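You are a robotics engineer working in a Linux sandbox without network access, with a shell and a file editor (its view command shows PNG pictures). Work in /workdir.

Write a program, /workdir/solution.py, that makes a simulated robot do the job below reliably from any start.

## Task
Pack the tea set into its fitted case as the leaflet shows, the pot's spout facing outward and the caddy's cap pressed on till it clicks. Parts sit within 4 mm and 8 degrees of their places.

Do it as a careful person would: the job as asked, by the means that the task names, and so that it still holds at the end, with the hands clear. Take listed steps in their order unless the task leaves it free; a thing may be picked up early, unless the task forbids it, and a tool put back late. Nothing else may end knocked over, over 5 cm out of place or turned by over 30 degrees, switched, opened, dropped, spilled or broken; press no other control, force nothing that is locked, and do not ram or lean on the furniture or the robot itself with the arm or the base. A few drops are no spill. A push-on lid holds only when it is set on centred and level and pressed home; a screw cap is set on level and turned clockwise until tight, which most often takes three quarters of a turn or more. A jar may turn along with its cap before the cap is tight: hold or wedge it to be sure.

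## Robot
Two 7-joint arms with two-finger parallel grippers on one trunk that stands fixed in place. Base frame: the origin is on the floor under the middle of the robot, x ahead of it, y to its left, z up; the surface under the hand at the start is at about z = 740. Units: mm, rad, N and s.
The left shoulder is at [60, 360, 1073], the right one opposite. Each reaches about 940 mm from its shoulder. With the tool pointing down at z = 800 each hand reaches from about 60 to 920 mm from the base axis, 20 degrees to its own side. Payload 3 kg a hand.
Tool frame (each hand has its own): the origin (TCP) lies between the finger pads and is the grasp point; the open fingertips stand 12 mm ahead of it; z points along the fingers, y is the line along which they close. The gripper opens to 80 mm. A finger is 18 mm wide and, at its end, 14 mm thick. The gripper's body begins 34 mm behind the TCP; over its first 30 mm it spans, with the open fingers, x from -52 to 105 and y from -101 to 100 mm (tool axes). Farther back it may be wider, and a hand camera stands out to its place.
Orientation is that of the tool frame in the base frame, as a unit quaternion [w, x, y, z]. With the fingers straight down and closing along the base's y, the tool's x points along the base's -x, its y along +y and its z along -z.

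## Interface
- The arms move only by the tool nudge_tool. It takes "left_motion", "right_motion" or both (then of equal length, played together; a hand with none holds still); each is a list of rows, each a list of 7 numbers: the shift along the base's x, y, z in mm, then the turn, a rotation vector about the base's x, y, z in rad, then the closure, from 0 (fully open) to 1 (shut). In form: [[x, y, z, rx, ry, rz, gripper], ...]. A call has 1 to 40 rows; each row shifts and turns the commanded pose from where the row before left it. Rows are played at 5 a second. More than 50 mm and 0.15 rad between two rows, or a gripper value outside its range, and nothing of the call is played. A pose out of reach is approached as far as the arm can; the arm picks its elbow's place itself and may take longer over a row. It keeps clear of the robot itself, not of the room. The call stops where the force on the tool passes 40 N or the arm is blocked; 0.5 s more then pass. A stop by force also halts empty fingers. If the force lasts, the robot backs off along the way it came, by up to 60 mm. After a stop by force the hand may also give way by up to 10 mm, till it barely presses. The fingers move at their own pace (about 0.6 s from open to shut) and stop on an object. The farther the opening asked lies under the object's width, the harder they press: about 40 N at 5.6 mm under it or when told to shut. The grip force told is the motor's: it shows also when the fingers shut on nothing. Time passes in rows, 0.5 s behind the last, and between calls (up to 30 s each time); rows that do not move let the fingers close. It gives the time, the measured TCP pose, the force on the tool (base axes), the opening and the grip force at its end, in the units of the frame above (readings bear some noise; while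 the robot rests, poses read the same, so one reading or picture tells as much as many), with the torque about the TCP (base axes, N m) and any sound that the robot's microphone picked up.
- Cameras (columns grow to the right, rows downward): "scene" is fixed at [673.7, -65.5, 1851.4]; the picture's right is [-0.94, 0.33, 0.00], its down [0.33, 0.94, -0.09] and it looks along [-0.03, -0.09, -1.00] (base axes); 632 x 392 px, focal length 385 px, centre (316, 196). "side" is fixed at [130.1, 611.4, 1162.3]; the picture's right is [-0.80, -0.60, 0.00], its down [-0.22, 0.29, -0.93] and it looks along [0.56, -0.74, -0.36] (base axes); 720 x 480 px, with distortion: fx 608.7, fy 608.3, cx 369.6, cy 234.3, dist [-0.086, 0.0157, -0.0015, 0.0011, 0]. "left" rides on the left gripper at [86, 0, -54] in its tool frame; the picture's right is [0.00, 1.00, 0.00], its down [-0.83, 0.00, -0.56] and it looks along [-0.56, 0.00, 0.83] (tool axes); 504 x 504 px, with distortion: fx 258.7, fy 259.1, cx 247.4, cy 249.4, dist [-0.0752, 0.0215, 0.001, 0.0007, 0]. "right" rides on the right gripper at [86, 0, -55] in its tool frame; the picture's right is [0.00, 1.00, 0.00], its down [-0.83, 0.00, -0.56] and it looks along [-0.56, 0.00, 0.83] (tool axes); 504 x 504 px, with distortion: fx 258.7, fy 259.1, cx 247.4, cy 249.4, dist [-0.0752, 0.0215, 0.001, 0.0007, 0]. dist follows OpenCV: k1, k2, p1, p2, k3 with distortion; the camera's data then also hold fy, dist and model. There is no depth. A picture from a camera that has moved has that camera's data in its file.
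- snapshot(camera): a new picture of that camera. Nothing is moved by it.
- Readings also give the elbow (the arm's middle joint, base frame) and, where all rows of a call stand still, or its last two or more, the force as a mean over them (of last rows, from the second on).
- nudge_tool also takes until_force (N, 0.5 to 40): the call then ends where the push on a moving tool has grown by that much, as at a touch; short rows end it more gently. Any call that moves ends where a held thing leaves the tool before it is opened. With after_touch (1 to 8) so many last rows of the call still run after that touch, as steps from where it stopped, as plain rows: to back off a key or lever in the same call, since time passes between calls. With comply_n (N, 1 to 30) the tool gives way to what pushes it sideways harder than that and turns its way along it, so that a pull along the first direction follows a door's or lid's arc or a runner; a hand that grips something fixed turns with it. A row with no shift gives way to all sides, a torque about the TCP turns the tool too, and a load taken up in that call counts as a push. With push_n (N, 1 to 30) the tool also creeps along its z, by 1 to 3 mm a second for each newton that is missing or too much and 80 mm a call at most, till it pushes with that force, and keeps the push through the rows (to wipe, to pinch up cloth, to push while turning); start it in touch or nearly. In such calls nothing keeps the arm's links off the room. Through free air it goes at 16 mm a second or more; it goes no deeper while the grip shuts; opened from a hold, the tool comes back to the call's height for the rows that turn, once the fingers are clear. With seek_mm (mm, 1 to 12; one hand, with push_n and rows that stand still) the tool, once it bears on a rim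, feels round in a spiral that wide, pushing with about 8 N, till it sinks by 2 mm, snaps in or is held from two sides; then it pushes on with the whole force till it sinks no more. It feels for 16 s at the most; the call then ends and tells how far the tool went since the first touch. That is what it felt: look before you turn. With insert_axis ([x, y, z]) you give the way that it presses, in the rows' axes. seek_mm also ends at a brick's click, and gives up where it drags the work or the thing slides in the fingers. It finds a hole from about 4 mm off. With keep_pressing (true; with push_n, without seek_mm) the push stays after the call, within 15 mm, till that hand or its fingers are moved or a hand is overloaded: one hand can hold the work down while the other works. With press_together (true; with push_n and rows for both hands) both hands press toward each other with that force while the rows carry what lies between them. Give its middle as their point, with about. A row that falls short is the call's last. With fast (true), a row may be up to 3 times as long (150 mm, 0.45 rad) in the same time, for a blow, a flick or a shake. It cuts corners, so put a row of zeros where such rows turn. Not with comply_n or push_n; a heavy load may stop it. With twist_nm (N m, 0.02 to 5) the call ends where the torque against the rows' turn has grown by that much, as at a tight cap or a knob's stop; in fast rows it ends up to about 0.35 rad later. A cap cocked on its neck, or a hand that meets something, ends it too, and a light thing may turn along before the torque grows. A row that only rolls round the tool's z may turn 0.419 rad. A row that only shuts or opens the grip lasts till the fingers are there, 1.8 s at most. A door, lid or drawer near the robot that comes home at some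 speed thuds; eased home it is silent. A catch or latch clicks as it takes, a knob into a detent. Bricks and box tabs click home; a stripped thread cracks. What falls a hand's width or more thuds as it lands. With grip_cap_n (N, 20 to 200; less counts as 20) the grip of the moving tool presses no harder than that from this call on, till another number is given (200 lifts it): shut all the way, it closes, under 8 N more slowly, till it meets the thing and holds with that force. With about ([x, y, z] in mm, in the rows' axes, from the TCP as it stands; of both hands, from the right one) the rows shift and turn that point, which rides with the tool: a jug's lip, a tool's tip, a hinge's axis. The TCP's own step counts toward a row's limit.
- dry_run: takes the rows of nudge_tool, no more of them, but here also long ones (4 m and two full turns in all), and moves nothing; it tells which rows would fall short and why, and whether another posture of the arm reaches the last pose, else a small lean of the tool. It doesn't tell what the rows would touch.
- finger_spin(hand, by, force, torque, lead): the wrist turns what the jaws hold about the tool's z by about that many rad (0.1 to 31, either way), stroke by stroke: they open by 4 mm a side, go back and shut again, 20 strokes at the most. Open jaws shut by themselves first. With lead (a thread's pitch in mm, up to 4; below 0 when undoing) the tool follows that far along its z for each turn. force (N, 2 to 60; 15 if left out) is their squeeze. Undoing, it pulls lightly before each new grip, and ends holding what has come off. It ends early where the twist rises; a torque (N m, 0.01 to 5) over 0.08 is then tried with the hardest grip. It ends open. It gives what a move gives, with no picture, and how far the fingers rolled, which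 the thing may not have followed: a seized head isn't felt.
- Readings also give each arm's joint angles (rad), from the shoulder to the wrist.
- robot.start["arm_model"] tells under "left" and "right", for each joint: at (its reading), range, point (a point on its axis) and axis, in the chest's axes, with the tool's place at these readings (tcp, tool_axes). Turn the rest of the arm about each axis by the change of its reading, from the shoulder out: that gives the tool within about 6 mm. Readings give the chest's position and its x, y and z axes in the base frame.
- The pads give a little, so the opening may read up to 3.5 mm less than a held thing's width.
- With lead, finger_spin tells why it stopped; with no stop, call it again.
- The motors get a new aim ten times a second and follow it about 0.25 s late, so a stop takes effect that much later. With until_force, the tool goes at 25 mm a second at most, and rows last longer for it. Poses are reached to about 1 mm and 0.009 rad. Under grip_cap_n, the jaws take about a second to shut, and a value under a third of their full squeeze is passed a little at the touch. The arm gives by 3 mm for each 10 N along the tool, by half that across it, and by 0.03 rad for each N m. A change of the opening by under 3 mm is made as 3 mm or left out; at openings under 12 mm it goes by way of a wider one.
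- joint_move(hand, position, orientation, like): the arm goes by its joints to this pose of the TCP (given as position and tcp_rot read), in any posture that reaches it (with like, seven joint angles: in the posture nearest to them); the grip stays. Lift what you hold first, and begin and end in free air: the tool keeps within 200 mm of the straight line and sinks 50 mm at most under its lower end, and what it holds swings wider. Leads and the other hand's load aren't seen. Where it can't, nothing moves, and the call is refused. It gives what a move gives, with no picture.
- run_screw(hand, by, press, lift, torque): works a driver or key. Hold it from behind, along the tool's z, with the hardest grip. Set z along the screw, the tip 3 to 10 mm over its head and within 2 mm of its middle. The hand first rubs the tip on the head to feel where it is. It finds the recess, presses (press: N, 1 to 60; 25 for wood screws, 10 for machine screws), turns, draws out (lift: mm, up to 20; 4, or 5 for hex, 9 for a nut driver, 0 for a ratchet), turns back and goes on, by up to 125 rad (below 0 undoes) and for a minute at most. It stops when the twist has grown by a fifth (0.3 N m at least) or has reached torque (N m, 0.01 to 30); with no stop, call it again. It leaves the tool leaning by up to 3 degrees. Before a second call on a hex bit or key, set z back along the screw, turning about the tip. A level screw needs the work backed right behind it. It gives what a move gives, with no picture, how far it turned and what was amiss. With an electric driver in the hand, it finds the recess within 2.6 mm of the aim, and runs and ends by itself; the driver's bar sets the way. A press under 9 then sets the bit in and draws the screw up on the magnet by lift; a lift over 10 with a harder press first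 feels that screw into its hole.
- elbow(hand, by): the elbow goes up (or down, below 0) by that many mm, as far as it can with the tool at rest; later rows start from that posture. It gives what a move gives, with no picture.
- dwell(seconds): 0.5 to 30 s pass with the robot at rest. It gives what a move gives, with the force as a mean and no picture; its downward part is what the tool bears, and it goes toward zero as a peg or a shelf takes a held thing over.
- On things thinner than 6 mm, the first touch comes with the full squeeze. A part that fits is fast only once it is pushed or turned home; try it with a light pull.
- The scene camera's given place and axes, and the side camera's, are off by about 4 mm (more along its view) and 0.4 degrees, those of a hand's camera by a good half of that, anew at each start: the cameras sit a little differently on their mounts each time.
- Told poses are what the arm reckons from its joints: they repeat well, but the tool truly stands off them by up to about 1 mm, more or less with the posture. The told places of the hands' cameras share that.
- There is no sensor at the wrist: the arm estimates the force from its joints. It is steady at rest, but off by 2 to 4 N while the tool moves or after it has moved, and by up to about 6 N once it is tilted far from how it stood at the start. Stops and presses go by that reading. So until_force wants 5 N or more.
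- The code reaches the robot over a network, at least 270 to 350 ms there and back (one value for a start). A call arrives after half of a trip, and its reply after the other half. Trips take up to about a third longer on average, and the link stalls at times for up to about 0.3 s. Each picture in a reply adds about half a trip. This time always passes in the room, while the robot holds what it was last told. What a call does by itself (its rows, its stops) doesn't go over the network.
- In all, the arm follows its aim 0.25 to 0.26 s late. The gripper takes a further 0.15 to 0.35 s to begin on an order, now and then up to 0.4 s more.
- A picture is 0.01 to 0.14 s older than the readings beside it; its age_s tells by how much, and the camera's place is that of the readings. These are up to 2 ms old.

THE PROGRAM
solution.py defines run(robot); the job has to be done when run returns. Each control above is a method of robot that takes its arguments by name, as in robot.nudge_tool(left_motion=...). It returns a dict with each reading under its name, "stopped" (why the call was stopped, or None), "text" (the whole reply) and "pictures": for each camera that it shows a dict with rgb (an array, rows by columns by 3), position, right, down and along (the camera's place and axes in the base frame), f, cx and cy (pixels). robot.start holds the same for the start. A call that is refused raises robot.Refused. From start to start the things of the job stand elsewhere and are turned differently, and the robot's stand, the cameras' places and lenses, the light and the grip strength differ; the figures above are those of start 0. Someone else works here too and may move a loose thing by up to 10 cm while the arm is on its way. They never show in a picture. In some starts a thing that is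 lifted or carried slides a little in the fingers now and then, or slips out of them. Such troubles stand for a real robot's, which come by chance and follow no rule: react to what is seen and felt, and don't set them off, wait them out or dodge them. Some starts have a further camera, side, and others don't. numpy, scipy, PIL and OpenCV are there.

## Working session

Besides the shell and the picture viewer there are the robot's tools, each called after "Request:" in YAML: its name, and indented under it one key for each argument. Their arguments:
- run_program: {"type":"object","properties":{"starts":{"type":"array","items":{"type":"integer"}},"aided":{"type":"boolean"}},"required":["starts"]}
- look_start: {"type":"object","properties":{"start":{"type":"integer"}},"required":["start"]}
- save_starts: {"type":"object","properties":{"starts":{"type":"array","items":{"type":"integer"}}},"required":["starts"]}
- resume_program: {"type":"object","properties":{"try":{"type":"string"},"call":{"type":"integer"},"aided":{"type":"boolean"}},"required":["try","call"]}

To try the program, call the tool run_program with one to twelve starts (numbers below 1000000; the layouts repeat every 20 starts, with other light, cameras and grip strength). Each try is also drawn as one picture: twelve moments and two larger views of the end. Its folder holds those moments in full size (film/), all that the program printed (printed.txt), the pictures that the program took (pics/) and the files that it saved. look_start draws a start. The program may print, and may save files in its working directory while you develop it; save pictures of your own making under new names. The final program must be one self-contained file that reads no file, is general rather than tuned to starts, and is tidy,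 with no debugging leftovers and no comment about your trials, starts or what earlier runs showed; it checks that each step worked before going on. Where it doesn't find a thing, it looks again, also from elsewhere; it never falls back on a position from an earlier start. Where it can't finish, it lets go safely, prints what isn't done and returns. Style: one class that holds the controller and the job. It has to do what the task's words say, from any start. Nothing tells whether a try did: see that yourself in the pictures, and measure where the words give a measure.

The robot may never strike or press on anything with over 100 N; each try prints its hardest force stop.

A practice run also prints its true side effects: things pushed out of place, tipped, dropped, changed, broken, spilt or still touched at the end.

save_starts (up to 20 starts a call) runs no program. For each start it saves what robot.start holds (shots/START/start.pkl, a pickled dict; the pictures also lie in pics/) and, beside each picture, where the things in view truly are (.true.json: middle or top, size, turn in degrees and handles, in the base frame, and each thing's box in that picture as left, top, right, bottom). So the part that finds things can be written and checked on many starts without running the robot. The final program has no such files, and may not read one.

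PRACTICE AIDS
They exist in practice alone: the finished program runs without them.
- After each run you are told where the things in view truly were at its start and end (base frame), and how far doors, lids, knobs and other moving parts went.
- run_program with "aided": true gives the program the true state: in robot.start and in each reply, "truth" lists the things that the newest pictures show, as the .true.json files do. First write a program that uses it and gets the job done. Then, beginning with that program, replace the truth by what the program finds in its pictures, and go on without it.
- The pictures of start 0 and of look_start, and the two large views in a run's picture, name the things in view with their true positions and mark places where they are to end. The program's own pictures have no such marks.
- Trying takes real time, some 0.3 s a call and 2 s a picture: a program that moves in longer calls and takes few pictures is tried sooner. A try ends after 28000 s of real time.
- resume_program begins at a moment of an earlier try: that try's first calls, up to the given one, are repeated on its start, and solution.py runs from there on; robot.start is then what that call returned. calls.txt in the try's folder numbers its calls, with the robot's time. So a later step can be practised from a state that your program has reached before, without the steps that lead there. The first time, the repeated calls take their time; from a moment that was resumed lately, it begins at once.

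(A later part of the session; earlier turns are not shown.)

```bash
cd /workdir && cat src/p4*.py
```

```text
# ---------------------------------------------------------------- finding things

# Tints, less the foam's tint in the same camera: mean and spread.
PAINTS = {'foam': [(0, 0, 0), (0.14, 0.14, 0.6)], 'paper': [(-0.82, 0.02, 1.2), (0.1, 0.12, 0.4)],
          'clay': [(-0.4, -0.12, 0.1), (0.07, 0.08, 0.55)], 'green': [(-1.02, -0.05, 0.3), (0.09, 0.1, 0.8)],
          'glaze': [(-0.84, 0.01, 0.7), (0.08, 0.08, 0.6)], 'blue': [(-1.2, 0.65, -0.3), (0.3, 0.25, 0.7)],
          'brass': [(-0.55, -0.65, 0.2), (0.12, 0.3, 0.8)], 'steel': [(-0.74, 0, 0.3), (0.1, 0.16, 0.7)],
          'bamboo': [(-0.59, -0.38, 0.65), (0.08, 0.11, 0.45)], 'cane': [(-0.52, -0.42, 0.7), (0.08, 0.12, 0.4)],
          'cleft': [(-0.33, -0.9, -0.3), (0.17, 0.25, 0.7)],
          'bristle': [(-0.66, -0.07, 0), (0.09, 0.12, 0.5)], 'shade': [(-0.7, -0.1, -0.3), (0.5, 0.5, 1.0)]}
USUAL_FOAM = np.array([0.9, -0.2, 3.85])
EDGE_DIRECTIONS = 8
TILE = 36.0
LEAN = 20
LEAST_SUPPORT, GOOD_SUPPORT = 0.4, 0.62


def tint(rgb):
    """log(red / green), log(blue / green) and log(brightness)."""
    return np.log(rgb + 4) @ np.array([[1, 0, 1 / 3], [-1, -1, 1 / 3], [0, 1, 1 / 3]], np.float32)


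def likeness(tints, paint):
    mean, spread = np.array(PAINTS[paint], np.float32)
    return 1 / (1 + (np.sum(((tints - mean) / spread) ** 2, -1) / 4) ** 2)


def facing_skin(shape, eye, count):
    """Numbers of up to count surface samples that face the eye (in the shape's frame)."""
    numbers = np.flatnonzero(np.sum(unit(eye - shape.skin) * shape.normals, 1) > 0.35)
    numbers = numbers[np.linspace(0, len(numbers) - 1, min(count, len(numbers))).astype(int)]
    return numbers[~hidden(shape, eye, shape.skin[numbers])]


def tints_of(view, shape, frame, blockers, count):
    """The tints that the view shows at surface samples of the shape, and the paints of these."""
    numbers = facing_skin(shape, carry(inverse(frame), view.camera[:3, 3]), count)
    numbers = numbers[in_sight(view, carry(frame, shape.skin[numbers]), blockers)]
    return tint(look_up(view.rgb, project(view, carry(frame, shape.skin[numbers])))) - view.foam, shape.paints[numbers]


def support(shape, frame, views, blockers=(), odds=1.0):
    """How well the views bear out a shape at a pose: shares of matching edges and colour, mm of edge seen."""
    seen, matched, colours = 1e-6, 0.0, []
    for view in views:
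        numbers, weights = edges_in_sight(view, shape, frame, blockers)
        if len(numbers):
            offsets, strengths, slopes = match_edges(view, carry(frame, shape.points[numbers]),
                                                     shape.tangents[numbers] @ frame[:3, :3].T, 1.5)
            slack = 0.6 + 0.4 * np.linalg.norm(slopes, axis=1)
            matched += weights @ (sureness(strengths) * np.exp(-0.5 * (offsets / slack) ** 2))
            seen += weights.sum()
            tints, paints = tints_of(view, shape, frame, blockers, 60)
            colours += [likeness(tints[paints == paint], paint) for paint in set(paints)]
    colour = np.concatenate(colours).mean() if colours else 0.0
    return Record(edges=matched / seen, colour=colour, seen=seen,
                  score=odds * matched / (seen + 15) * min(1, 0.15 + 1.15 * colour))


def best_plate(shape, paint, frames, views):
    """The frame at which the plate covers its paint in the views and has none of it round its border."""
    border = subdivide(shape.corners, np.roll(shape.corners, -1, 0), 20.0)[0]
    inside = shape.skin[np.random.default_rng(0).choice(len(shape.skin), 150)]
    points = np.vstack([border * 0.95, inside, border * 1.1])
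    signs = np.r_[np.ones(len(border) + len(inside)), -np.ones(len(border)) * 2]
    frames = np.array(frames)
    world = points @ frames[:, :3, :3].transpose(0, 2, 1) + frames[:, None, :3, 3]
    scores = sum(look_up((likeness(tint(view.rgb) - view.foam, paint) - 0.3) * view.free, project(view, world)) @ signs
                 for view in views)
    return frames[np.argmax(scores)]


def spot_case(view):
    """The case's rough pose, or None where the view shows too little foam."""
    height = TABLE_HEIGHT + TRAY_THICKNESS + CASE_HEIGHT
    points = np.array(list(product(np.arange(250, 1000, 5), np.arange(-600, 600, 5), [height])))
    foam = look_up(likeness(tint(view.rgb) - view.foam, 'foam') * view.free, project(view, points)) > 0.5
    if foam.sum() < 500:
        return None
    case = pose(np.median(points[foam], 0))
    for shift, yaw in ((12, 8), (3, 2)):
        steps = np.arange(-4, 5)
        case = best_plate(CASE, 'foam', [case @ pose((x, y, 0), turn(Z, a))
                                         for x, y, a in product(shift * steps, shift * steps, yaw * steps)], [view])
    return fit(CASE, case, [view], (20, 20, 3, 0.3, 0.3, 5), (6, 6, 4, 3, 2, 2))


def find_bench(case, views):
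    """The case with the tray under it and the leaflet behind it."""
    tray = fit(TRAY, case @ pose((6.5, 0, -CASE_HEIGHT)), views, (20, 20, 0.001, 1e-4, 1e-4, 3), (10, 8, 6, 4, 2, 2),
               [(CASE, case)])
    slope = pose(rotation=turn(Y, -LEAFLET_SLOPE)) @ pose(LEAFLET_OUTLINE[0, 0] * X)
    feet = [case @ pose((x, y, -CASE_HEIGHT - TRAY_THICKNESS), turn(Z, yaw))
            for x, y, yaw in product(range(130, 260, 10), range(-180, 181, 15), range(-12, 13, 4))]
    leaflet = best_plate(LEAFLET, 'paper', [foot @ slope for foot in feet], views)
    return Record(case=case, tray=tray, leaflet=fit(LEAFLET, leaflet, views, (10, 10, 3, 1, 1, 4), (10, 8, 6, 4, 2, 2)))


@cache
def resting_poses(kind):
    """Tilts and poses in which the part can lie with its middle over the origin of a level surface."""
    shape, symmetry, tilts, poses = SHAPES[kind], KINDS[kind].symmetry, [], []
    for tilt in KINDS[kind].rests + ((LEAN,) if symmetry == ROUND else ()):
        alike = symmetry if tilt % 180 == 0 else 1
        for yaw in np.arange(0, 360 / alike, 600 / shape.radius):
            rotation = turn(Z, yaw) @ turn(X, tilt)
            poses.append(pose([*-(rotation @ shape.middle)[:2], -(shape.corners @ rotation[2]).min()], rotation))
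            tilts.append(tilt)
    return np.array(tilts), np.array(poses)


@cache
def template(kind, direction):
    """Edge samples, their tangents, surface samples and their paints' numbers as seen from a direction."""
    shape = SHAPES[kind]
    eye = shape.middle + 270 * unit(np.array(direction, float))
    numbers, weights = outline(shape, eye)
    numbers = numbers[np.searchsorted(np.cumsum(weights), (np.arange(40) + 0.5) / 40 * weights.sum())]
    skin = facing_skin(shape, eye, 60)
    skin = skin[np.linspace(0, len(skin) - 1, 16).astype(int)]
    return (np.vstack([shape.points[numbers], shape.skin[skin]]), shape.tangents[numbers],
            [list(PAINTS).index(paint) for paint in shape.paints[skin]])


def evidence(view, plain):
    """Maps (0 to 255) of how well each pixel bears out an edge of each direction, and then each paint."""
    normals = ring(1, 2 * EDGE_DIRECTIONS)[:EDGE_DIRECTIONS].astype(np.float32)
    ceiling = np.where(cv2.erode(plain, np.ones((3, 3))), 1, 0.3).astype(np.float32)
    edges = [cv2.dilate(sureness(contrast(view.tensor, normal) / 1.5), np.ones((3, 3))) for normal in normals]
    edges = [np.minimum(cv2.GaussianBlur(edge, (0, 0), 1.2), ceiling) for edge in edges]
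    tints = tint(cv2.blur(view.rgb, (3, 3))) - view.foam
    return (255 * np.where(view.free, edges + [likeness(tints, paint) for paint in PAINTS], 0.3)).astype(np.uint8)


def match_templates(view, maps, kind, frames, steps):
    """Scores of a kind of part in one view, for each of the frames shifted by each of the steps."""
    eyes = np.einsum('ni,nij->nj', view.camera[:3, 3] - frames[:, :3, 3], frames[:, :3, :3]) - SHAPES[kind].middle
    points, tangents, paints = map(np.array, zip(*[template(kind, tuple(direction))
                                                   for direction in np.rint(5 * unit(eyes)).astype(int).tolist()]))
    points, tangents = (vectors @ frames[:, :3, :3].transpose(0, 2, 1) for vectors in (points, tangents))
    points += frames[:, None, :3, 3]
    pixels = project(view, points)
    along = project(view, points[:, :40] + tangents) - pixels[:, :40]
    directions = np.rint(np.arctan2(along[..., 0], -along[..., 1]) / np.pi * EDGE_DIRECTIONS).astype(int)
    layers = np.hstack([directions % EDGE_DIRECTIONS, EDGE_DIRECTIONS + paints])
    middle = points.mean((0, 1))
    shifts = np.rint(project(view, middle + steps) - project(view, middle)).astype(int) @ [1, maps.shape[2]]
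    pixels = np.rint(pixels).astype(int)
    places = np.ravel_multi_index((layers, pixels[..., 1], pixels[..., 0]), maps.shape, mode='clip')
    values = maps.take(places[..., None] + shifts, mode='clip')
    return values[:, :40].mean(1) / 255 * (0.2 + 0.8 * values[:, 40:].mean(1) / 255)


def proposals(views, plain, kinds, spots, bench):
    """Roughly placed parts that rest near the spots; edges count where the views in plain are free."""
    maps = [evidence(view, other.free) for view, other in zip(views, plain)]
    pixels = [project(view, spots + 15 * Z) for view in views]
    chosen = [best_views(views, spot + 15 * Z, 3) for spot in spots]
    grid = np.array(list(product(*[np.arange(1.5 - TILE / 2, TILE / 2, 3)] * 2, [0])))

    def peaks(layers, blur, window):
        """For each view, the strongest patch of the layers near each spot."""
        return np.array([look_up(cv2.dilate(cv2.blur(each[layers].max(0), (blur, blur)), np.ones((window, window))), at)
                         for each, at in zip(maps, pixels)]) / 255

    busy = peaks(slice(EDGE_DIRECTIONS), 31, 31)
    for kind in kinds:
        paints = set(SHAPES[kind].paints) - {'shade'}
        coloured = peaks([EDGE_DIRECTIONS + list(PAINTS).index(paint) for paint in paints], 9, 55)
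        tilts, rests = resting_poses(kind)
        for number, (spot, seeing) in enumerate(zip(spots, chosen)):
            if seeing and busy[seeing, number].mean() > 0.3 and coloured[seeing, number].mean() > 0.45:
                steps = grid + (ground(bench, spot + grid) - spot[2])[:, None] * Z
                frames = pose(spot) @ rests
                scores = np.mean([match_templates(views[k], maps[k], kind, frames, steps) for k in seeing], 0)
                for tilt in set(tilts):
                    rest, step = np.unravel_index(np.argmax(scores * (tilts == tilt)[:, None]), scores.shape)
                    yield Record(kind=kind, frame=pose(steps[step]) @ frames[rest], score=scores[rest, step])


def middle_of(part):
    return carry(part.frame, SHAPES[part.kind].middle)


def tilt_of(frame):
    return angle_between(frame[:3, 2], Z)


def best_views(views, point, count):
    """Numbers of the views that show the point best."""
    offsets = [np.linalg.norm(project(view, point) - view.centre) for view in views]
    costs = [np.linalg.norm(view.camera[:3, 3] - point) * (1 + (off / 300) ** 2) for view, off in zip(views, offsets)]
    return [k for k in np.argsort(costs) if look_up(views[k].free, project(views[k], point))][:count]


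def floor(bench, points):
    """Height of the table or the tray under the points."""
    return bench.tray[2, 3] - TRAY_THICKNESS * (depth_in(TRAY_OUTLINE, carry(inverse(bench.tray), points)) < 0)


def depth_in_case(bench, points):
    return depth_in(CASE_OUTLINE, carry(inverse(bench.case), points))


def ground(bench, points):
    """Height of the table, the tray or the case under the points."""
    return np.where(depth_in_case(bench, points) > 0, bench.case[2, 3], floor(bench, points))


def spots_round(bench, centre, reach):
    """Points on the bench, a tile apart, within a reach (along x and y) of a centre and clear of the leaflet."""
    spots = np.array(list(product(*[middle + np.arange(-half, half + 1, TILE) for middle, half in zip(centre, reach)], [0])))
    spots[:, 2] = ground(bench, spots)
    on_leaflet = carry(inverse(bench.leaflet), spots)
    return spots[(on_leaflet[:, 2] > 10) | (np.abs(on_leaflet[:, 1]) > LEAFLET_OUTLINE[0, 1] + 20)]


def tipped_to(frame, tilt, centre):
    """The frame turned the shortest way about its point centre till its z stands at the tilt."""
    rotation = turn(unit(np.cross(frame[:3, 2], Z)), tilt_of(frame) - tilt) @ frame[:3, :3]
    return pose(carry(frame, centre) - rotation @ centre, rotation)


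def rested(kind, frame, bench):
    """The nearest pose in which the part lies still on a level surface."""
    shape = SHAPES[kind]
    frame = tipped_to(frame, min(np.abs(KINDS[kind].rests), key=lambda tilt: abs(tilt - tilt_of(frame))), shape.middle)
    corners = carry(frame, shape.corners)
    return pose(Z * (ground(bench, carry(frame, [shape.middle]))[0] - corners[:, 2].min())) @ frame


def refine(kind, frame, views, blockers, bench, reaches=(5, 4, 3, 2, 1.5, 1.5)):
    """A part fitted to the views from a rough pose: lying still, unless it clearly leans on something."""
    shape = SHAPES[kind]
    still = fit(shape, rested(kind, frame, bench), views, (10, 10, 0.6, 0.1, 0.1, 15), reaches, blockers)
    leaning = fit(shape, frame, views, (10, 10, 5, 10, 10, 15), reaches, blockers)
    corners = carry(leaning, shape.corners)
    afloat = abs(np.min(corners[:, 2] - ground(bench, corners))) > 4
    fits = [Record(kind=kind, frame=each, still=each is still, support=support(shape, each, views, blockers, odds))
            for each, odds in ((still, 1.0), (leaning, 0.7 if afloat else 0.9))]
    return max(fits, key=lambda part: part.support.score)


def polish(part, views, blockers, bench):
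    """The best fit near a part's pose, also among the turned or upended poses that look much the same."""
    def best(frames):
        fits = [refine(part.kind, frame, views, blockers, bench, (4, 3, 2, 1.5)) for frame in frames]
        return max(fits + [part], key=lambda each: each.support.score * (1 + 0.06 * each.frame[2, 2]))

    centre = pose(SHAPES[part.kind].middle * Z)
    spread = np.r_[4, 4, 2, np.full(3, 4 / SHAPES[part.kind].radius)]
    jolts = np.random.default_rng(0).normal(0, spread, (3, 5, 6))
    for stage in range(4):
        if stage % 3 == 0:
            part = best([part.frame @ centre @ pose(rotation=turn(Z, yaw) @ turn(X, roll)) @ inverse(centre)
                         for yaw, roll in [(0, 0), *KINDS[part.kind].lookalikes]])
        if part.support.score > GOOD_SUPPORT or stage == 3:
            return part
        part = best([twisted(part.frame, jolt) for jolt in jolts[stage]])


def overlaps(part, others):
    """Whether much of the part's surface touches or enters one of the others."""
    shape = SHAPES[part.kind]
    points = carry(part.frame, shape.skin[::len(shape.skin) // 60])
    for other in others:
        if np.linalg.norm(middle_of(other) - middle_of(part)) < shape.radius + SHAPES[other.kind].radius:
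            gaps = SHAPES[other.kind].tree.query(carry(inverse(other.frame), points), distance_upper_bound=6)[0]
            if np.mean(gaps < 6) > 0.25:
                return True
    return False


def without_bench(view, bench):
    """The view less the long edges of the tray, the case and the leaflet, which could pass for a part's."""
    free = view.free.copy()
    for frame, border, z in [(bench.tray, TRAY_OUTLINE, 0), (bench.tray, TRAY_OUTLINE, -TRAY_THICKNESS),
                             (bench.case, CASE_OUTLINE, 0), (bench.case, CASE_OUTLINE, -CASE_HEIGHT),
                             (bench.case, FOAM_OUTLINE, 0), (bench.leaflet, LEAFLET_OUTLINE, 0)]:
        corners = carry(frame, np.c_[border, np.full(len(border), z)])
        points = subdivide(corners, np.roll(corners, -1, 0), 10.0)[0]
        cv2.polylines(free, [np.rint(project(view, points)).astype(np.int32)], True, 0, 3)
    return Record(**{**vars(view), 'free': free})


def search(wanted, views, spots, known, bench):
    """Parts of the wanted kinds (a list with one entry for each part) that lie near the spots."""
    masked = [without_bench(view, bench) for view in views]
    rough = list(proposals(views, masked, set(wanted), spots, bench))
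    blockers = [(CASE, bench.case)] + [(SHAPES[part.kind], part.frame) for part in known]
    found, doubtful = [], []

    def looks_at(part):
        return [masked[k] for k in best_views(views, middle_of(part), 4)]

    def room_for(part):
        return (wanted.count(part.kind) > sum(other.kind == part.kind for other in found)
                and abs(depth_in_case(bench, [middle_of(part)])[0]) > 8 and not overlaps(part, known + found))

    def consider(part):
        part = polish(part, looks_at(part), blockers, bench)
        if part.support.score > LEAST_SUPPORT and room_for(part):
            found.append(part)
            blockers.append((SHAPES[part.kind], part.frame))

    for kind in KINDS:
        tried = []
        for part in sorted((each for each in rough if each.kind == kind), key=lambda each: -each.score)[:300]:
            repeats = sum(np.linalg.norm(place - middle_of(part)) < 25 for place in tried)
            if part.score > 0.25 and len(tried) < 10 + 4 * wanted.count(kind) and repeats < 4 and room_for(part):
                tried.append(middle_of(part))
                part = refine(kind, part.frame, looks_at(part), blockers, bench)
                if part.support.score > GOOD_SUPPORT:
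                    consider(part)
                else:
                    doubtful.append(part)
    for part in sorted(doubtful, key=lambda each: -each.support.score):
        if part.support.score > 0.25 and room_for(part):
            consider(part)
    return found
```

```bash
cd /workdir && cat src/p5*.py
```

```text
# ---------------------------------------------------------------- planning

SIDES = {'left': 1, 'right': -1}
SHOULDER = np.array([60.0, 360.0])
DOWN = np.diag([-1.0, 1.0, -1.0])
CAMERA_LEAN = 34.2
SHORTEST_REACH, LONGEST_REACH = 315.0, 800.0
WIDEST_TWIST = 140.0
PITCHES = (0, -20, 20, -30, 30, -38, 38, -46, 46, -54, 54, -62, 62)
RELEASE = 4.5


def from_shoulder(hand, point):
    return point[:2] - SHOULDER * [1, SIDES[hand]]


def heading_of(hand, tool):
    """The tool's turn about the vertical, and how far that is from the middle of the wrist's range."""
    ahead, aside = from_shoulder(hand, tool[:3, 3])
    middle = np.degrees(np.arctan2(aside, ahead)) - 45 * SIDES[hand]
    _, _, z, w = Rotation.from_matrix(tool[:3, :3] @ DOWN).as_quat()
    twist = (np.degrees(2 * np.arctan2(z, w)) - middle + 180) % 360 - 180
    return middle + twist, twist


def path(hand, start, end, stride, swing=0.12):
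    """Tool poses along a straight line, turning the way round that the wrist allows."""
    def state(tool):
        heading = heading_of(hand, tool)[0]
        lean = Rotation.from_matrix(turn(Z, -heading) @ tool[:3, :3] @ DOWN).as_rotvec()
        return np.r_[tool[:3, 3], np.radians(heading), lean]

    first, change = state(start), state(end) - state(start)
    count = max(np.linalg.norm(change[:3]) / stride, (abs(change[3]) + np.linalg.norm(change[4:])) / swing, 1)
    states = first + np.linspace(0, 1, int(np.ceil(count - 1e-6)) + 1)[1:, None] * change
    return [pose(each[:3], turn(Z, np.degrees(each[3])) @ Rotation.from_rotvec(each[4:]).as_matrix() @ DOWN)
            for each in states]


def looking(camera, tilt, heading, mount):
    """The tool pose that puts its camera at a place, with its view tilted from straight down."""
    rotation = turn(Z, heading) @ turn(Y, CAMERA_LEAN - tilt) @ DOWN
    return pose(camera - rotation @ mount[:3, 3], rotation)


def strain(hand, tool):
    """How awkward a pose is for the arm; infinite where it is out of reach."""
    distance = np.linalg.norm(from_shoulder(hand, carry(tool, -230 * Z)))
    twist, lean = abs(heading_of(hand, tool)[1]), angle_between(tool[:3, 2], -Z)
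    across = -SIDES[hand] * tool[1, 3]
    if not SHORTEST_REACH < distance < LONGEST_REACH or twist > WIDEST_TWIST or lean > 66 or across > 300:
        return np.inf
    excess = np.maximum([(distance - 640) / 110, (345 - distance) / 30, twist / 130, (across - 150) / 100], 0)
    return excess @ excess + lean / 25


def walls(border, heights):
    corners = np.c_[border, np.zeros(len(border))]
    points = subdivide(corners, np.roll(corners, -1, 0), 4.0)[0]
    return np.vstack([points + height * Z for height in heights])


def obstacles(bench, parts):
    """Points on everything that stands on the table."""
    case = np.vstack([CASE.skin, CASE.points, walls(CASE_OUTLINE, range(0, -int(CASE_HEIGHT), -6))])
    clouds = [carry(bench.case, case), carry(bench.leaflet, LEAFLET.skin)]
    return np.vstack(clouds + [carry(part.frame, SHAPES[part.kind].skin[::2]) for part in parts])


def clearance(tool, boxes, cloud):
    """The least distance, up to 20, between the points and boxes that ride with the tool."""
    local, least = carry(inverse(tool), cloud), 20.0
    local = local[np.all((local > boxes[:, 0].min(0) - least) & (local < boxes[:, 1].max(0) + least), 1)]
    for low, high in boxes:
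        outside = np.maximum(low - local, local - high)
        outside = outside[(outside[:, 0] < least) & (outside[:, 1] < least) & (outside[:, 2] < least)]
        distances = np.linalg.norm(np.maximum(outside, 0), axis=1) + np.minimum(outside.max(1, initial=-99), 0)
        least = distances.min(initial=least)
    return least


def headroom(tool, boxes, bench):
    """The least height of the boxes over the table and the tray."""
    corners = carry(tool, box_corners(boxes))
    return np.min(corners[:, 2] - floor(bench, corners))


def crowding(tool, boxes, cloud, bench, least):
    """How tight a pose is for the hand; infinite where it has less room than the least."""
    height = headroom(tool, boxes, bench) - angle_between(tool[:3, 2], -Z) / 25
    room = clearance(tool, boxes, cloud) if height > 1 else -1
    return 6 / (room + 1) + 2 / height if room > least else np.inf


def route(hand, start, end, boxes, cloud, bench, stride):
    """Poses that lead up from the start and across to over the end, as low as the way is clear."""
    for height in np.arange(min(max(start[2, 3], end[2, 3]), bench.case[2, 3] + 130), 1200, 12):
        first, last = (raised(tool, max(height - tool[2, 3], 0)) for tool in (start, end))
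        if all(headroom(tool, boxes, bench) > 12 and clearance(tool, boxes, cloud) > 12
               for tool in [first] + path(hand, first, last, 25, 0.2)):
            return path(hand, start, first, stride / 2) + [first] + path(hand, first, last, stride)
    raise RuntimeError('no clear way for the hand')


@cache
def grips(kind):
    """Ways to hold a kind of part: the tool's pose in the part's frame and the width between the pads."""
    shape, kept = SHAPES[kind], []
    for azimuth, pitch, deeper in product(KINDS[kind].azimuths, PITCHES, (0, 4)):
        rotation = turn(Z, azimuth) @ turn(Y, pitch) @ DOWN
        tool = pose(KINDS[kind].hold * Z + (KINDS[kind].reach + deeper - FINGERTIP) * rotation[:, 2], rotation)
        local = carry(inverse(tool), np.vstack([shape.skin, shape.corners]))
        width = 2 * np.abs(local[(np.abs(local[:, 0]) < 9) & (np.abs(local[:, 2] - 1.5) < 10.5), 1]).max()
        askew = abs((azimuth + 90) % 180 - 90) if KINDS[kind].symmetry == 1 else 0
        if clearance(tool, hand_boxes(width + 6, width + 6), shape.skin) > 2:
            kept.append(Record(tool=tool, width=width, azimuth=azimuth, pitch=pitch, deeper=deeper,
                               cost=(4 - deeper) / 8 + askew / 60))
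    return kept


def levelled(part):
    """The part's frame; a round part's is spun about its axis till its y lies level."""
    if KINDS[part.kind].symmetry != ROUND or tilt_of(part.frame) < 3:
        return part.frame
    return part.frame @ pose(rotation=turn(Z, np.degrees(np.arctan2(part.frame[2, 1], part.frame[2, 0]))))


def squared(grip, planned):
    """A part's pose in the hand after the pads have centred it and turned it square to themselves."""
    across = grip[:3, :3] @ planned[:3, 1]
    rotation = turn(unit(np.cross(across, Y)), angle_between(across, Y)) @ grip[:3, :3]
    return pose(carry(grip, planned[:3, 3]) * [1, 0, 1] - rotation @ planned[:3, 3], rotation)


def pick_options(part, cloud, bench):
    """The grips for which there is room round the part, with the hand, the opening and the cost of each."""
    for grip in grips(part.kind):
        tool = part.frame @ grip.tool
        hands = [hand for hand in SIDES if strain(hand, tool) < np.inf]
        if hands and abs(tool[2, 1]) < 0.45:
            for play, fear in ((16, 0), (9, 1.5)):
                opening = min(grip.width + play, FULL_GAP)
                boxes = hand_boxes(grip.width, opening)
                cost = crowding(tool, boxes, cloud, bench, 2)
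                if cost < np.inf and clearance(raised(tool, 22), boxes, cloud) > 2:
                    cost += grip.cost + fear + 6 * abs(tool[2, 1])
                    yield from (Record(part=part, hand=hand, grip=grip, pick=tool, opening=opening,
                                       cost=cost + strain(hand, tool)) for hand in hands)
                    break


def letting_go(tool, width, cloud, bench, highest=5):
    """The least height over a pose at which the fingers have room to open, and its cost."""
    for drop in range(highest + 1):
        cost = crowding(raised(tool, drop), hand_boxes(width - 1, width + RELEASE), cloud, bench, 0.3)
        if cost < np.inf:
            return drop, min(cost, 3) + drop / 2
    return 0, np.inf


def plans(picks, goals, cloud, bench):
    """Picks paired with the goals that their grips allow, the best first; goals(grip) gives (frame, cost)."""
    costs, paired = {}, []
    for pick in picks:
        for goal, extra in goals(pick.grip):
            tool = goal @ pick.grip.tool
            key = (pick.hand, *np.round(tool[:3].ravel(), 2))
            if key not in costs:
                costs[key] = strain(pick.hand, tool)
                if costs[key] < np.inf:
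                    costs[key] += letting_go(tool, pick.grip.width, cloud, bench)[1]
            if costs[key] < np.inf:
                swing = abs(heading_of(pick.hand, tool)[0] - heading_of(pick.hand, pick.pick)[0]) / 300
                cost = pick.cost + costs[key] + extra + swing
                paired.append(Record(**{**vars(pick), 'cost': cost}, goal=goal, place=tool, direct=True))
    return sorted(paired, key=lambda plan: plan.cost)


def spins(kind, goal, count=24):
    """The goal in each of up to count turns about its own z that leave the part as it was."""
    count = min(KINDS[kind].symmetry, count)
    return [goal @ pose(rotation=turn(Z, 360 * k / count)) for k in range(count)]


def free_spots(part, goal, cloud, bench):
    """A few level, open places to set a part down on its way to a goal, each with its cost."""
    spots = spots_round(bench, bench.tray[:2, 3] - (55, 0), (162, 486))
    radius = np.linalg.norm(SHAPES[part.kind].corners[:, :2], axis=1).max()
    room = cKDTree(cloud[:, :2]).query(spots[:, :2])[0] - radius
    reach = np.linalg.norm([from_shoulder(hand, goal[:3, 3]) for hand in SIDES], axis=1)
    taker = list(SIDES)[np.argmin(reach)]
    chosen = []
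    for spot, free in zip(spots, room):
        level = abs(depth_in(TRAY_OUTLINE, carry(inverse(bench.tray), [spot]))[0]) > radius + 5
        if free > 18 and level and depth_in_case(bench, [spot])[0] < 0:
            far = max(np.linalg.norm(from_shoulder(taker, spot)) - 660, 0)
            chosen.append((spot, 40 / min(free, 60) + (far / 50) ** 2 + np.linalg.norm(spot - middle_of(part)) / 250))
    return sorted(chosen, key=lambda each: each[1])[:6]


def set_down_goals(kind, spots, tilt, grip):
    """Poses of a part at the spots, tilted about the line along which the grip closes, with their costs."""
    for (spot, cost), yaw, side in product(spots, range(0, 360, 45), {-tilt, tilt}):
        rotation = turn(Z, yaw) @ turn(Y, side) @ turn(Z, -grip.azimuth)
        yield pose(spot - Z * (SHAPES[kind].corners @ rotation[2]).min(), rotation), cost
```

```bash
cd /workdir && sed -n 1,290p src/p6.py
```

```text
# ---------------------------------------------------------------- the job

# Camera places (offset from the case's top for the left hand, tilt, heading) for the first looks at the case.
CASE_LOOKS = [((-60, 0, 230), 15, 0), ((-150, 0, 170), 40, 0), ((-30, 110, 180), 30, -80), ((-70, -90, 180), 30, 45)]
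# Camera offsets (x, y) for the left hand's half of the table, and others for looking again.
SURVEYS = [[(-10, 230), (-10, 430), (-110, 430), (-110, 230), (-210, 230), (-210, 430)],
           [(-260, 80), (-120, 80), (20, 140), (40, 330), (30, 520), (-150, 560), (-160, 330), (-290, 330)]]
LOOKOUTS = [((450, -60, 1140), 0), ((430, -220, 1170), 20), ((380, 60, 1200), 0)]
SURVEY_HEIGHT = 235.0
PARKING = np.array([400.0, 440.0, 1080.0])
TOUCH = 7.0
SQUEEZE = 40.0
CAP_PRESS = 31.0
ATTEMPTS = 10


class TeaSetPacker:
    """Moves the two hands, keeps track of where everything is and packs the parts one by one."""

    def __init__(self, robot):
        self.robot, self.reading = robot, robot.start
        self.aim = {hand: self.tool(hand) for hand in SIDES}
        self.opening = dict.fromkeys(SIDES, FULL_GAP)
        self.mount = {hand: inverse(self.tool(hand)) @ camera_pose(robot.start['pictures'][hand]) for hand in SIDES}
        self.mount_error = {hand: pose() for hand in SIDES}
        self.foam = dict.fromkeys(SIDES, USUAL_FOAM)
        self.bench = None
        self.loose = []
        self.packed = {}
        self.load = None
        self.lost = None
        self.clicked = False

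    # -- moving

    def tool(self, hand):
        w, x, y, z = self.reading[f'{hand}_tcp_rot']
        return pose(self.reading[f'{hand}_position'], Rotation.from_quat([x, y, z, w]).as_matrix())

    def gap(self, hand):
        return self.reading[f'{hand}_finger_gap']

    def rows(self, hand, poses):
        closure = float(np.clip(1 - self.opening[hand] / FULL_GAP, 0, 1))
        return [[*twist_between(a, b).tolist(), closure] for a, b in zip([self.aim[hand]] + poses, poses)]

    def play(self, hand, poses, **options):
        """Moves the hand through the poses and tells whether it got to the last one unhindered."""
        for first in range(0, len(poses), 40):
            stretch, start = poses[first:first + 40], self.aim[hand]
            self.reading = self.robot.nudge_tool(**{f'{hand}_motion': self.rows(hand, stretch)}, **options)
            self.clicked |= any(line.startswith('heard') and ('snap' in line or 'click' in line)
                                for line in self.reading['text'].splitlines())
            tool, stopped = self.tool(hand), self.reading['stopped'] or ''
            miss = twist_between(tool, stretch[-1])
            unhindered = not stopped and np.linalg.norm(miss[:3]) < 5 and np.linalg.norm(miss[3:]) < 0.04
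            self.aim[hand] = stretch[-1] if unhindered else self.resumed_aim(hand, [start] + stretch)
            self.check_load(stopped)
            if not unhindered:
                return False
        return True

    def resumed_aim(self, hand, poses):
        """The commanded pose after a move through the poses that did not get to its end."""
        tool, stopped = self.tool(hand), self.reading['stopped'] or ''
        if "row's line" in stopped:
            line = [each for a, b in zip(poses, poses[1:]) for each in [a] + path(hand, a, b, 0.5)]
            return min(line, key=lambda each: np.linalg.norm(twist_between(each, tool) * [1, 1, 1, 99, 99, 99]))
        return tool if stopped or 'out of reach' in self.reading['text'] else poses[-1]

    def slide(self, hand, target, stride, **options):
        """Moves the hand in a straight line and lets it settle."""
        return self.play(hand, path(hand, self.aim[hand], target, stride) + [target] * 2, **options)

    def feel(self, hand, target, stride=4):
        """Moves the hand slowly in a straight line and tells whether it got there without a touch."""
        return self.slide(hand, target, stride, until_force=TOUCH)

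    def boxes(self, hand):
        """Boxes round the hand and what it holds."""
        boxes = hand_boxes(*sorted([self.gap(hand), self.opening[hand] or self.gap(hand)]))
        if self.load and self.load.hand == hand:
            corners = carry(self.load.grip, SHAPES[self.load.kind].corners)
            boxes = np.concatenate([boxes, [[corners.min(0), corners.max(0)]]])
        return boxes

    def travel(self, hand, target):
        """Moves the hand over everything to the target; near the table it comes down by feel."""
        poses = [self.aim[hand]]
        if self.bench:
            stride = 30 if self.load else 45
            poses = route(hand, self.aim[hand], target, self.boxes(hand), self.cloud(), self.bench, stride)
        if self.bench and target[2, 3] < min(poses[-1][2, 3] - 1, self.bench.case[2, 3] + 100):
            arrived = self.play(hand, poses + poses[-1:]) and self.feel(hand, target, 5)
        else:
            arrived = self.play(hand, poses + path(hand, poses[-1], target, 30) + [target] * 2)
        if not arrived:
            raise RuntimeError(f'the {hand} hand was held up on its way')

    def reaches(self, hand, targets):
        poses = []
        for target in targets:
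            poses += path(hand, (poses or [self.aim[hand]])[-1], target, 120, 0.8)
        return 'fall short' not in self.robot.dry_run(**{f'{hand}_motion': self.rows(hand, poses)})['text']

    def set_fingers(self, hand, opening):
        self.opening[hand] = opening
        self.play(hand, [self.aim[hand]], grip_cap_n=SQUEEZE)

    def park(self, hand):
        parking = pose(PARKING * [1, SIDES[hand], 1], DOWN)
        if np.linalg.norm(twist_between(self.aim[hand], parking)) > 3:
            self.travel(hand, parking)

    def take_over(self, hand):
        """Gets the other hand out of this one's way."""
        self.park(next(other for other in SIDES if other != hand))

    # -- looking

    def view_of(self, hand, picture):
        camera = camera_pose(picture)
        return make_view(picture, camera @ inverse(self.mount[hand]), camera @ self.mount_error[hand], self.gap(hand),
                         self.foam[hand])

    def picture(self, hand):
        return self.robot.snapshot(camera=hand)['pictures'][hand]

    def look(self, hand):
        return self.view_of(hand, self.picture(hand))

    def pictures_from(self, hand, stations):
        """Pictures from those of the (camera place, tilt, heading) that the hand can reach."""
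        self.take_over(hand)
        self.opening[hand] = FULL_GAP
        for camera, tilt, heading in stations:
            tool = looking(np.array(camera, float), tilt, heading, self.mount[hand])
            clear = not self.bench or clearance(tool, self.boxes(hand), self.cloud()) > 15
            if clear and self.reaches(hand, [tool]):
                self.travel(hand, tool)
                yield self.picture(hand)

    def views_from(self, hand, stations):
        return [self.view_of(hand, picture) for picture in self.pictures_from(hand, stations)]

    def parts(self, without=None):
        return [part for part in [*self.packed.values(), *self.loose] if part is not without]

    def cloud(self, without=None):
        return obstacles(self.bench, self.parts(without))

    def blockers(self, without=None):
        return [(SHAPES[part.kind], part.frame) for part in self.parts(without)] + [(CASE, self.bench.case)]

    def find_case(self):
        for picture in self.pictures_from('right', [(camera, 22, heading) for camera, heading in LOOKOUTS]):
            view = self.view_of('right', picture)
            case = spot_case(view)
            if case is not None and support(CASE, case, [view]).edges > 0.45:
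                return case, view
        raise RuntimeError('the case was not found')

    def calibrate_on(self, hand, case):
        """Learns how the hand's camera sits and how it shows the foam; gives the case's pose and the views."""
        side = SIDES[hand]
        pictures = list(self.pictures_from(hand, [(case[:3, 3] + np.array(offset) * [1, side, 1], tilt, heading * side)
                                                  for offset, tilt, heading in CASE_LOOKS]))
        views = [self.view_of(hand, picture) for picture in pictures]
        case, self.mount_error[hand] = calibrate(views, case)
        if len(views) < 2 or support(CASE, case, views).edges < 0.45:
            raise RuntimeError(f'the {hand} camera does not show the case')
        tints = [tints_of(view, CASE, case, (), 200)[0] + view.foam for view in views]
        self.foam[hand] = np.median(np.vstack(tints), 0)
        return case, [self.view_of(hand, picture) for picture in pictures]

    def survey(self, hand, offsets):
        return self.views_from(hand, [(self.bench.case[:3, 3] + (x, y * SIDES[hand], SURVEY_HEIGHT), 23, 0)
                                      for x, y in offsets])

    def missing(self):
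        """The kinds of the parts whose places are not known."""
        kinds = [step.kind for step in STEPS]
        for part in self.parts() + ([self.load] if self.load else []):
            kinds.remove(part.kind)
        return kinds

    def search_table(self, views):
        spots = spots_round(self.bench, self.bench.tray[:2, 3] - (35, 0), (306, 612))
        self.loose += search(self.missing(), views, spots, self.parts(), self.bench)

    def take_stock(self):
        """Finds the case, the tray, the leaflet and the parts."""
        case, lookout = self.find_case()
        views = []
        for hand in ('right', 'left'):
            case, close = self.calibrate_on(hand, case)
            self.bench = self.bench or find_bench(case, close + [lookout])
            views += self.survey(hand, SURVEYS[0])
        self.bench = find_bench(case, close + views + [lookout])
        self.search_table(views)

    def nearest_hand(self, point):
        return min(SIDES, key=lambda hand: np.linalg.norm(from_shoulder(hand, point)))

    def search_near(self, point):
        top = np.r_[point[:2], self.bench.case[2, 3] + SURVEY_HEIGHT]
        views = self.views_from(self.nearest_hand(point),
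                                [(top + (x, y, 0), 20, 0) for x, y in ((-150, 0), (-60, 75), (-60, -75))])
        if views:
            self.track_case(views)
            spots = spots_round(self.bench, point[:2], (162, 162))
            found = search(self.missing(), views, spots, self.parts(), self.bench)
            self.loose += [part for part in found if part.support.score > 0.5]

    def find_missing(self):
        """Looks for the parts whose places are not known: where one was last seen, then all over the table."""
        lost, self.lost = self.lost, None
        if lost and lost.kind == STEPS[self.due()].kind:
            if np.linalg.norm((middle_of(lost) - self.goal()[:3, 3])[:2]) < 60:
                self.check_place(self.nearest_hand(middle_of(lost)), lost)
        if lost and self.missing():
            self.search_near(middle_of(lost))
        for offsets in SURVEYS:
            if self.missing():
                self.search_table([view for hand in SIDES for view in self.survey(hand, offsets)])

    def track_case(self, views):
        """Brings the case's pose, and with it those of the packed parts, up to date."""
        old = self.bench.case
        blockers = self.blockers()[:-1]
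        if self.load:
            blockers.append((SHAPES[self.load.kind], views[0].tool @ self.load.grip))
        for reaches in ((5, 4, 2, 1.5), (30, 24, 18, 12, 8, 6, 4, 2, 1.5)):
            case = fit(CASE, old, views, (reaches[0], reaches[0], 1, 0.1, 0.1, reaches[0] / 2), reaches, blockers)
            seen = support(CASE, case, views, blockers)
            if seen.seen < 150:
                return False
            if seen.edges > 0.45:
                self.move_case(case)
                return True
        return False

    def move_case(self, case):
        for part in self.packed.values():
            part.frame = case @ inverse(self.bench.case) @ part.frame
        self.bench.case = case

    def lose(self, part, trouble):
        """Forgets where a part is, so that it is looked for anew, and gives up the present attempt."""
        self.loose = [other for other in self.loose if other is not part]
        self.lost = part
        raise RuntimeError(f'the {part.kind} {trouble}')

    def study(self, part, views, thoroughly=False):
        """Brings a loose part's pose up to date, and makes sure that the newest view shows it there."""
        blockers = self.blockers(part)
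        fitted = refine(part.kind, part.frame, views, blockers, self.bench)
        if thoroughly:
            fitted = polish(fitted, views, blockers, self.bench)
        seen = support(SHAPES[part.kind], fitted.frame, views[-1:], blockers)
        if seen.score < 0.33:
            self.lose(part, 'is not where it was')
        part.frame = fitted.frame

    def check_neighbours(self, part, view):
        for other in self.loose:
            if other is not part and np.linalg.norm(middle_of(other) - middle_of(part)) < 200:
                blockers = self.blockers(other)
                if support(SHAPES[other.kind], other.frame, [view], blockers).seen > 4 * SHAPES[other.kind].radius:
                    if refine(other.kind, other.frame, [view], blockers, self.bench).support.score < 0.25:
                        self.lose(other, 'is not where it was')

    # -- picking up

    def due(self):
        """The number of the first step that is not done, or None."""
        return next((number for number in range(len(STEPS)) if number not in self.packed), None)

    def goal(self, number=None):
        """Where the part of a step, by default the next, belongs."""
        step = STEPS[self.due() if number is None else number]
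        if step.onto is None:
            return self.bench.case @ step.frame
        return pose(carry(self.packed[step.onto].frame, step.frame[:3, 3]), self.bench.case[:3, :3])

    def direct_plans(self, part, picks, cloud):
        """Ways to take the part straight to its place."""
        goals = [(goal, 0) for goal in spins(part.kind, self.goal())]
        return plans([pick for pick in picks if abs(pick.grip.pitch) <= 20], lambda grip: goals, cloud, self.bench)
```

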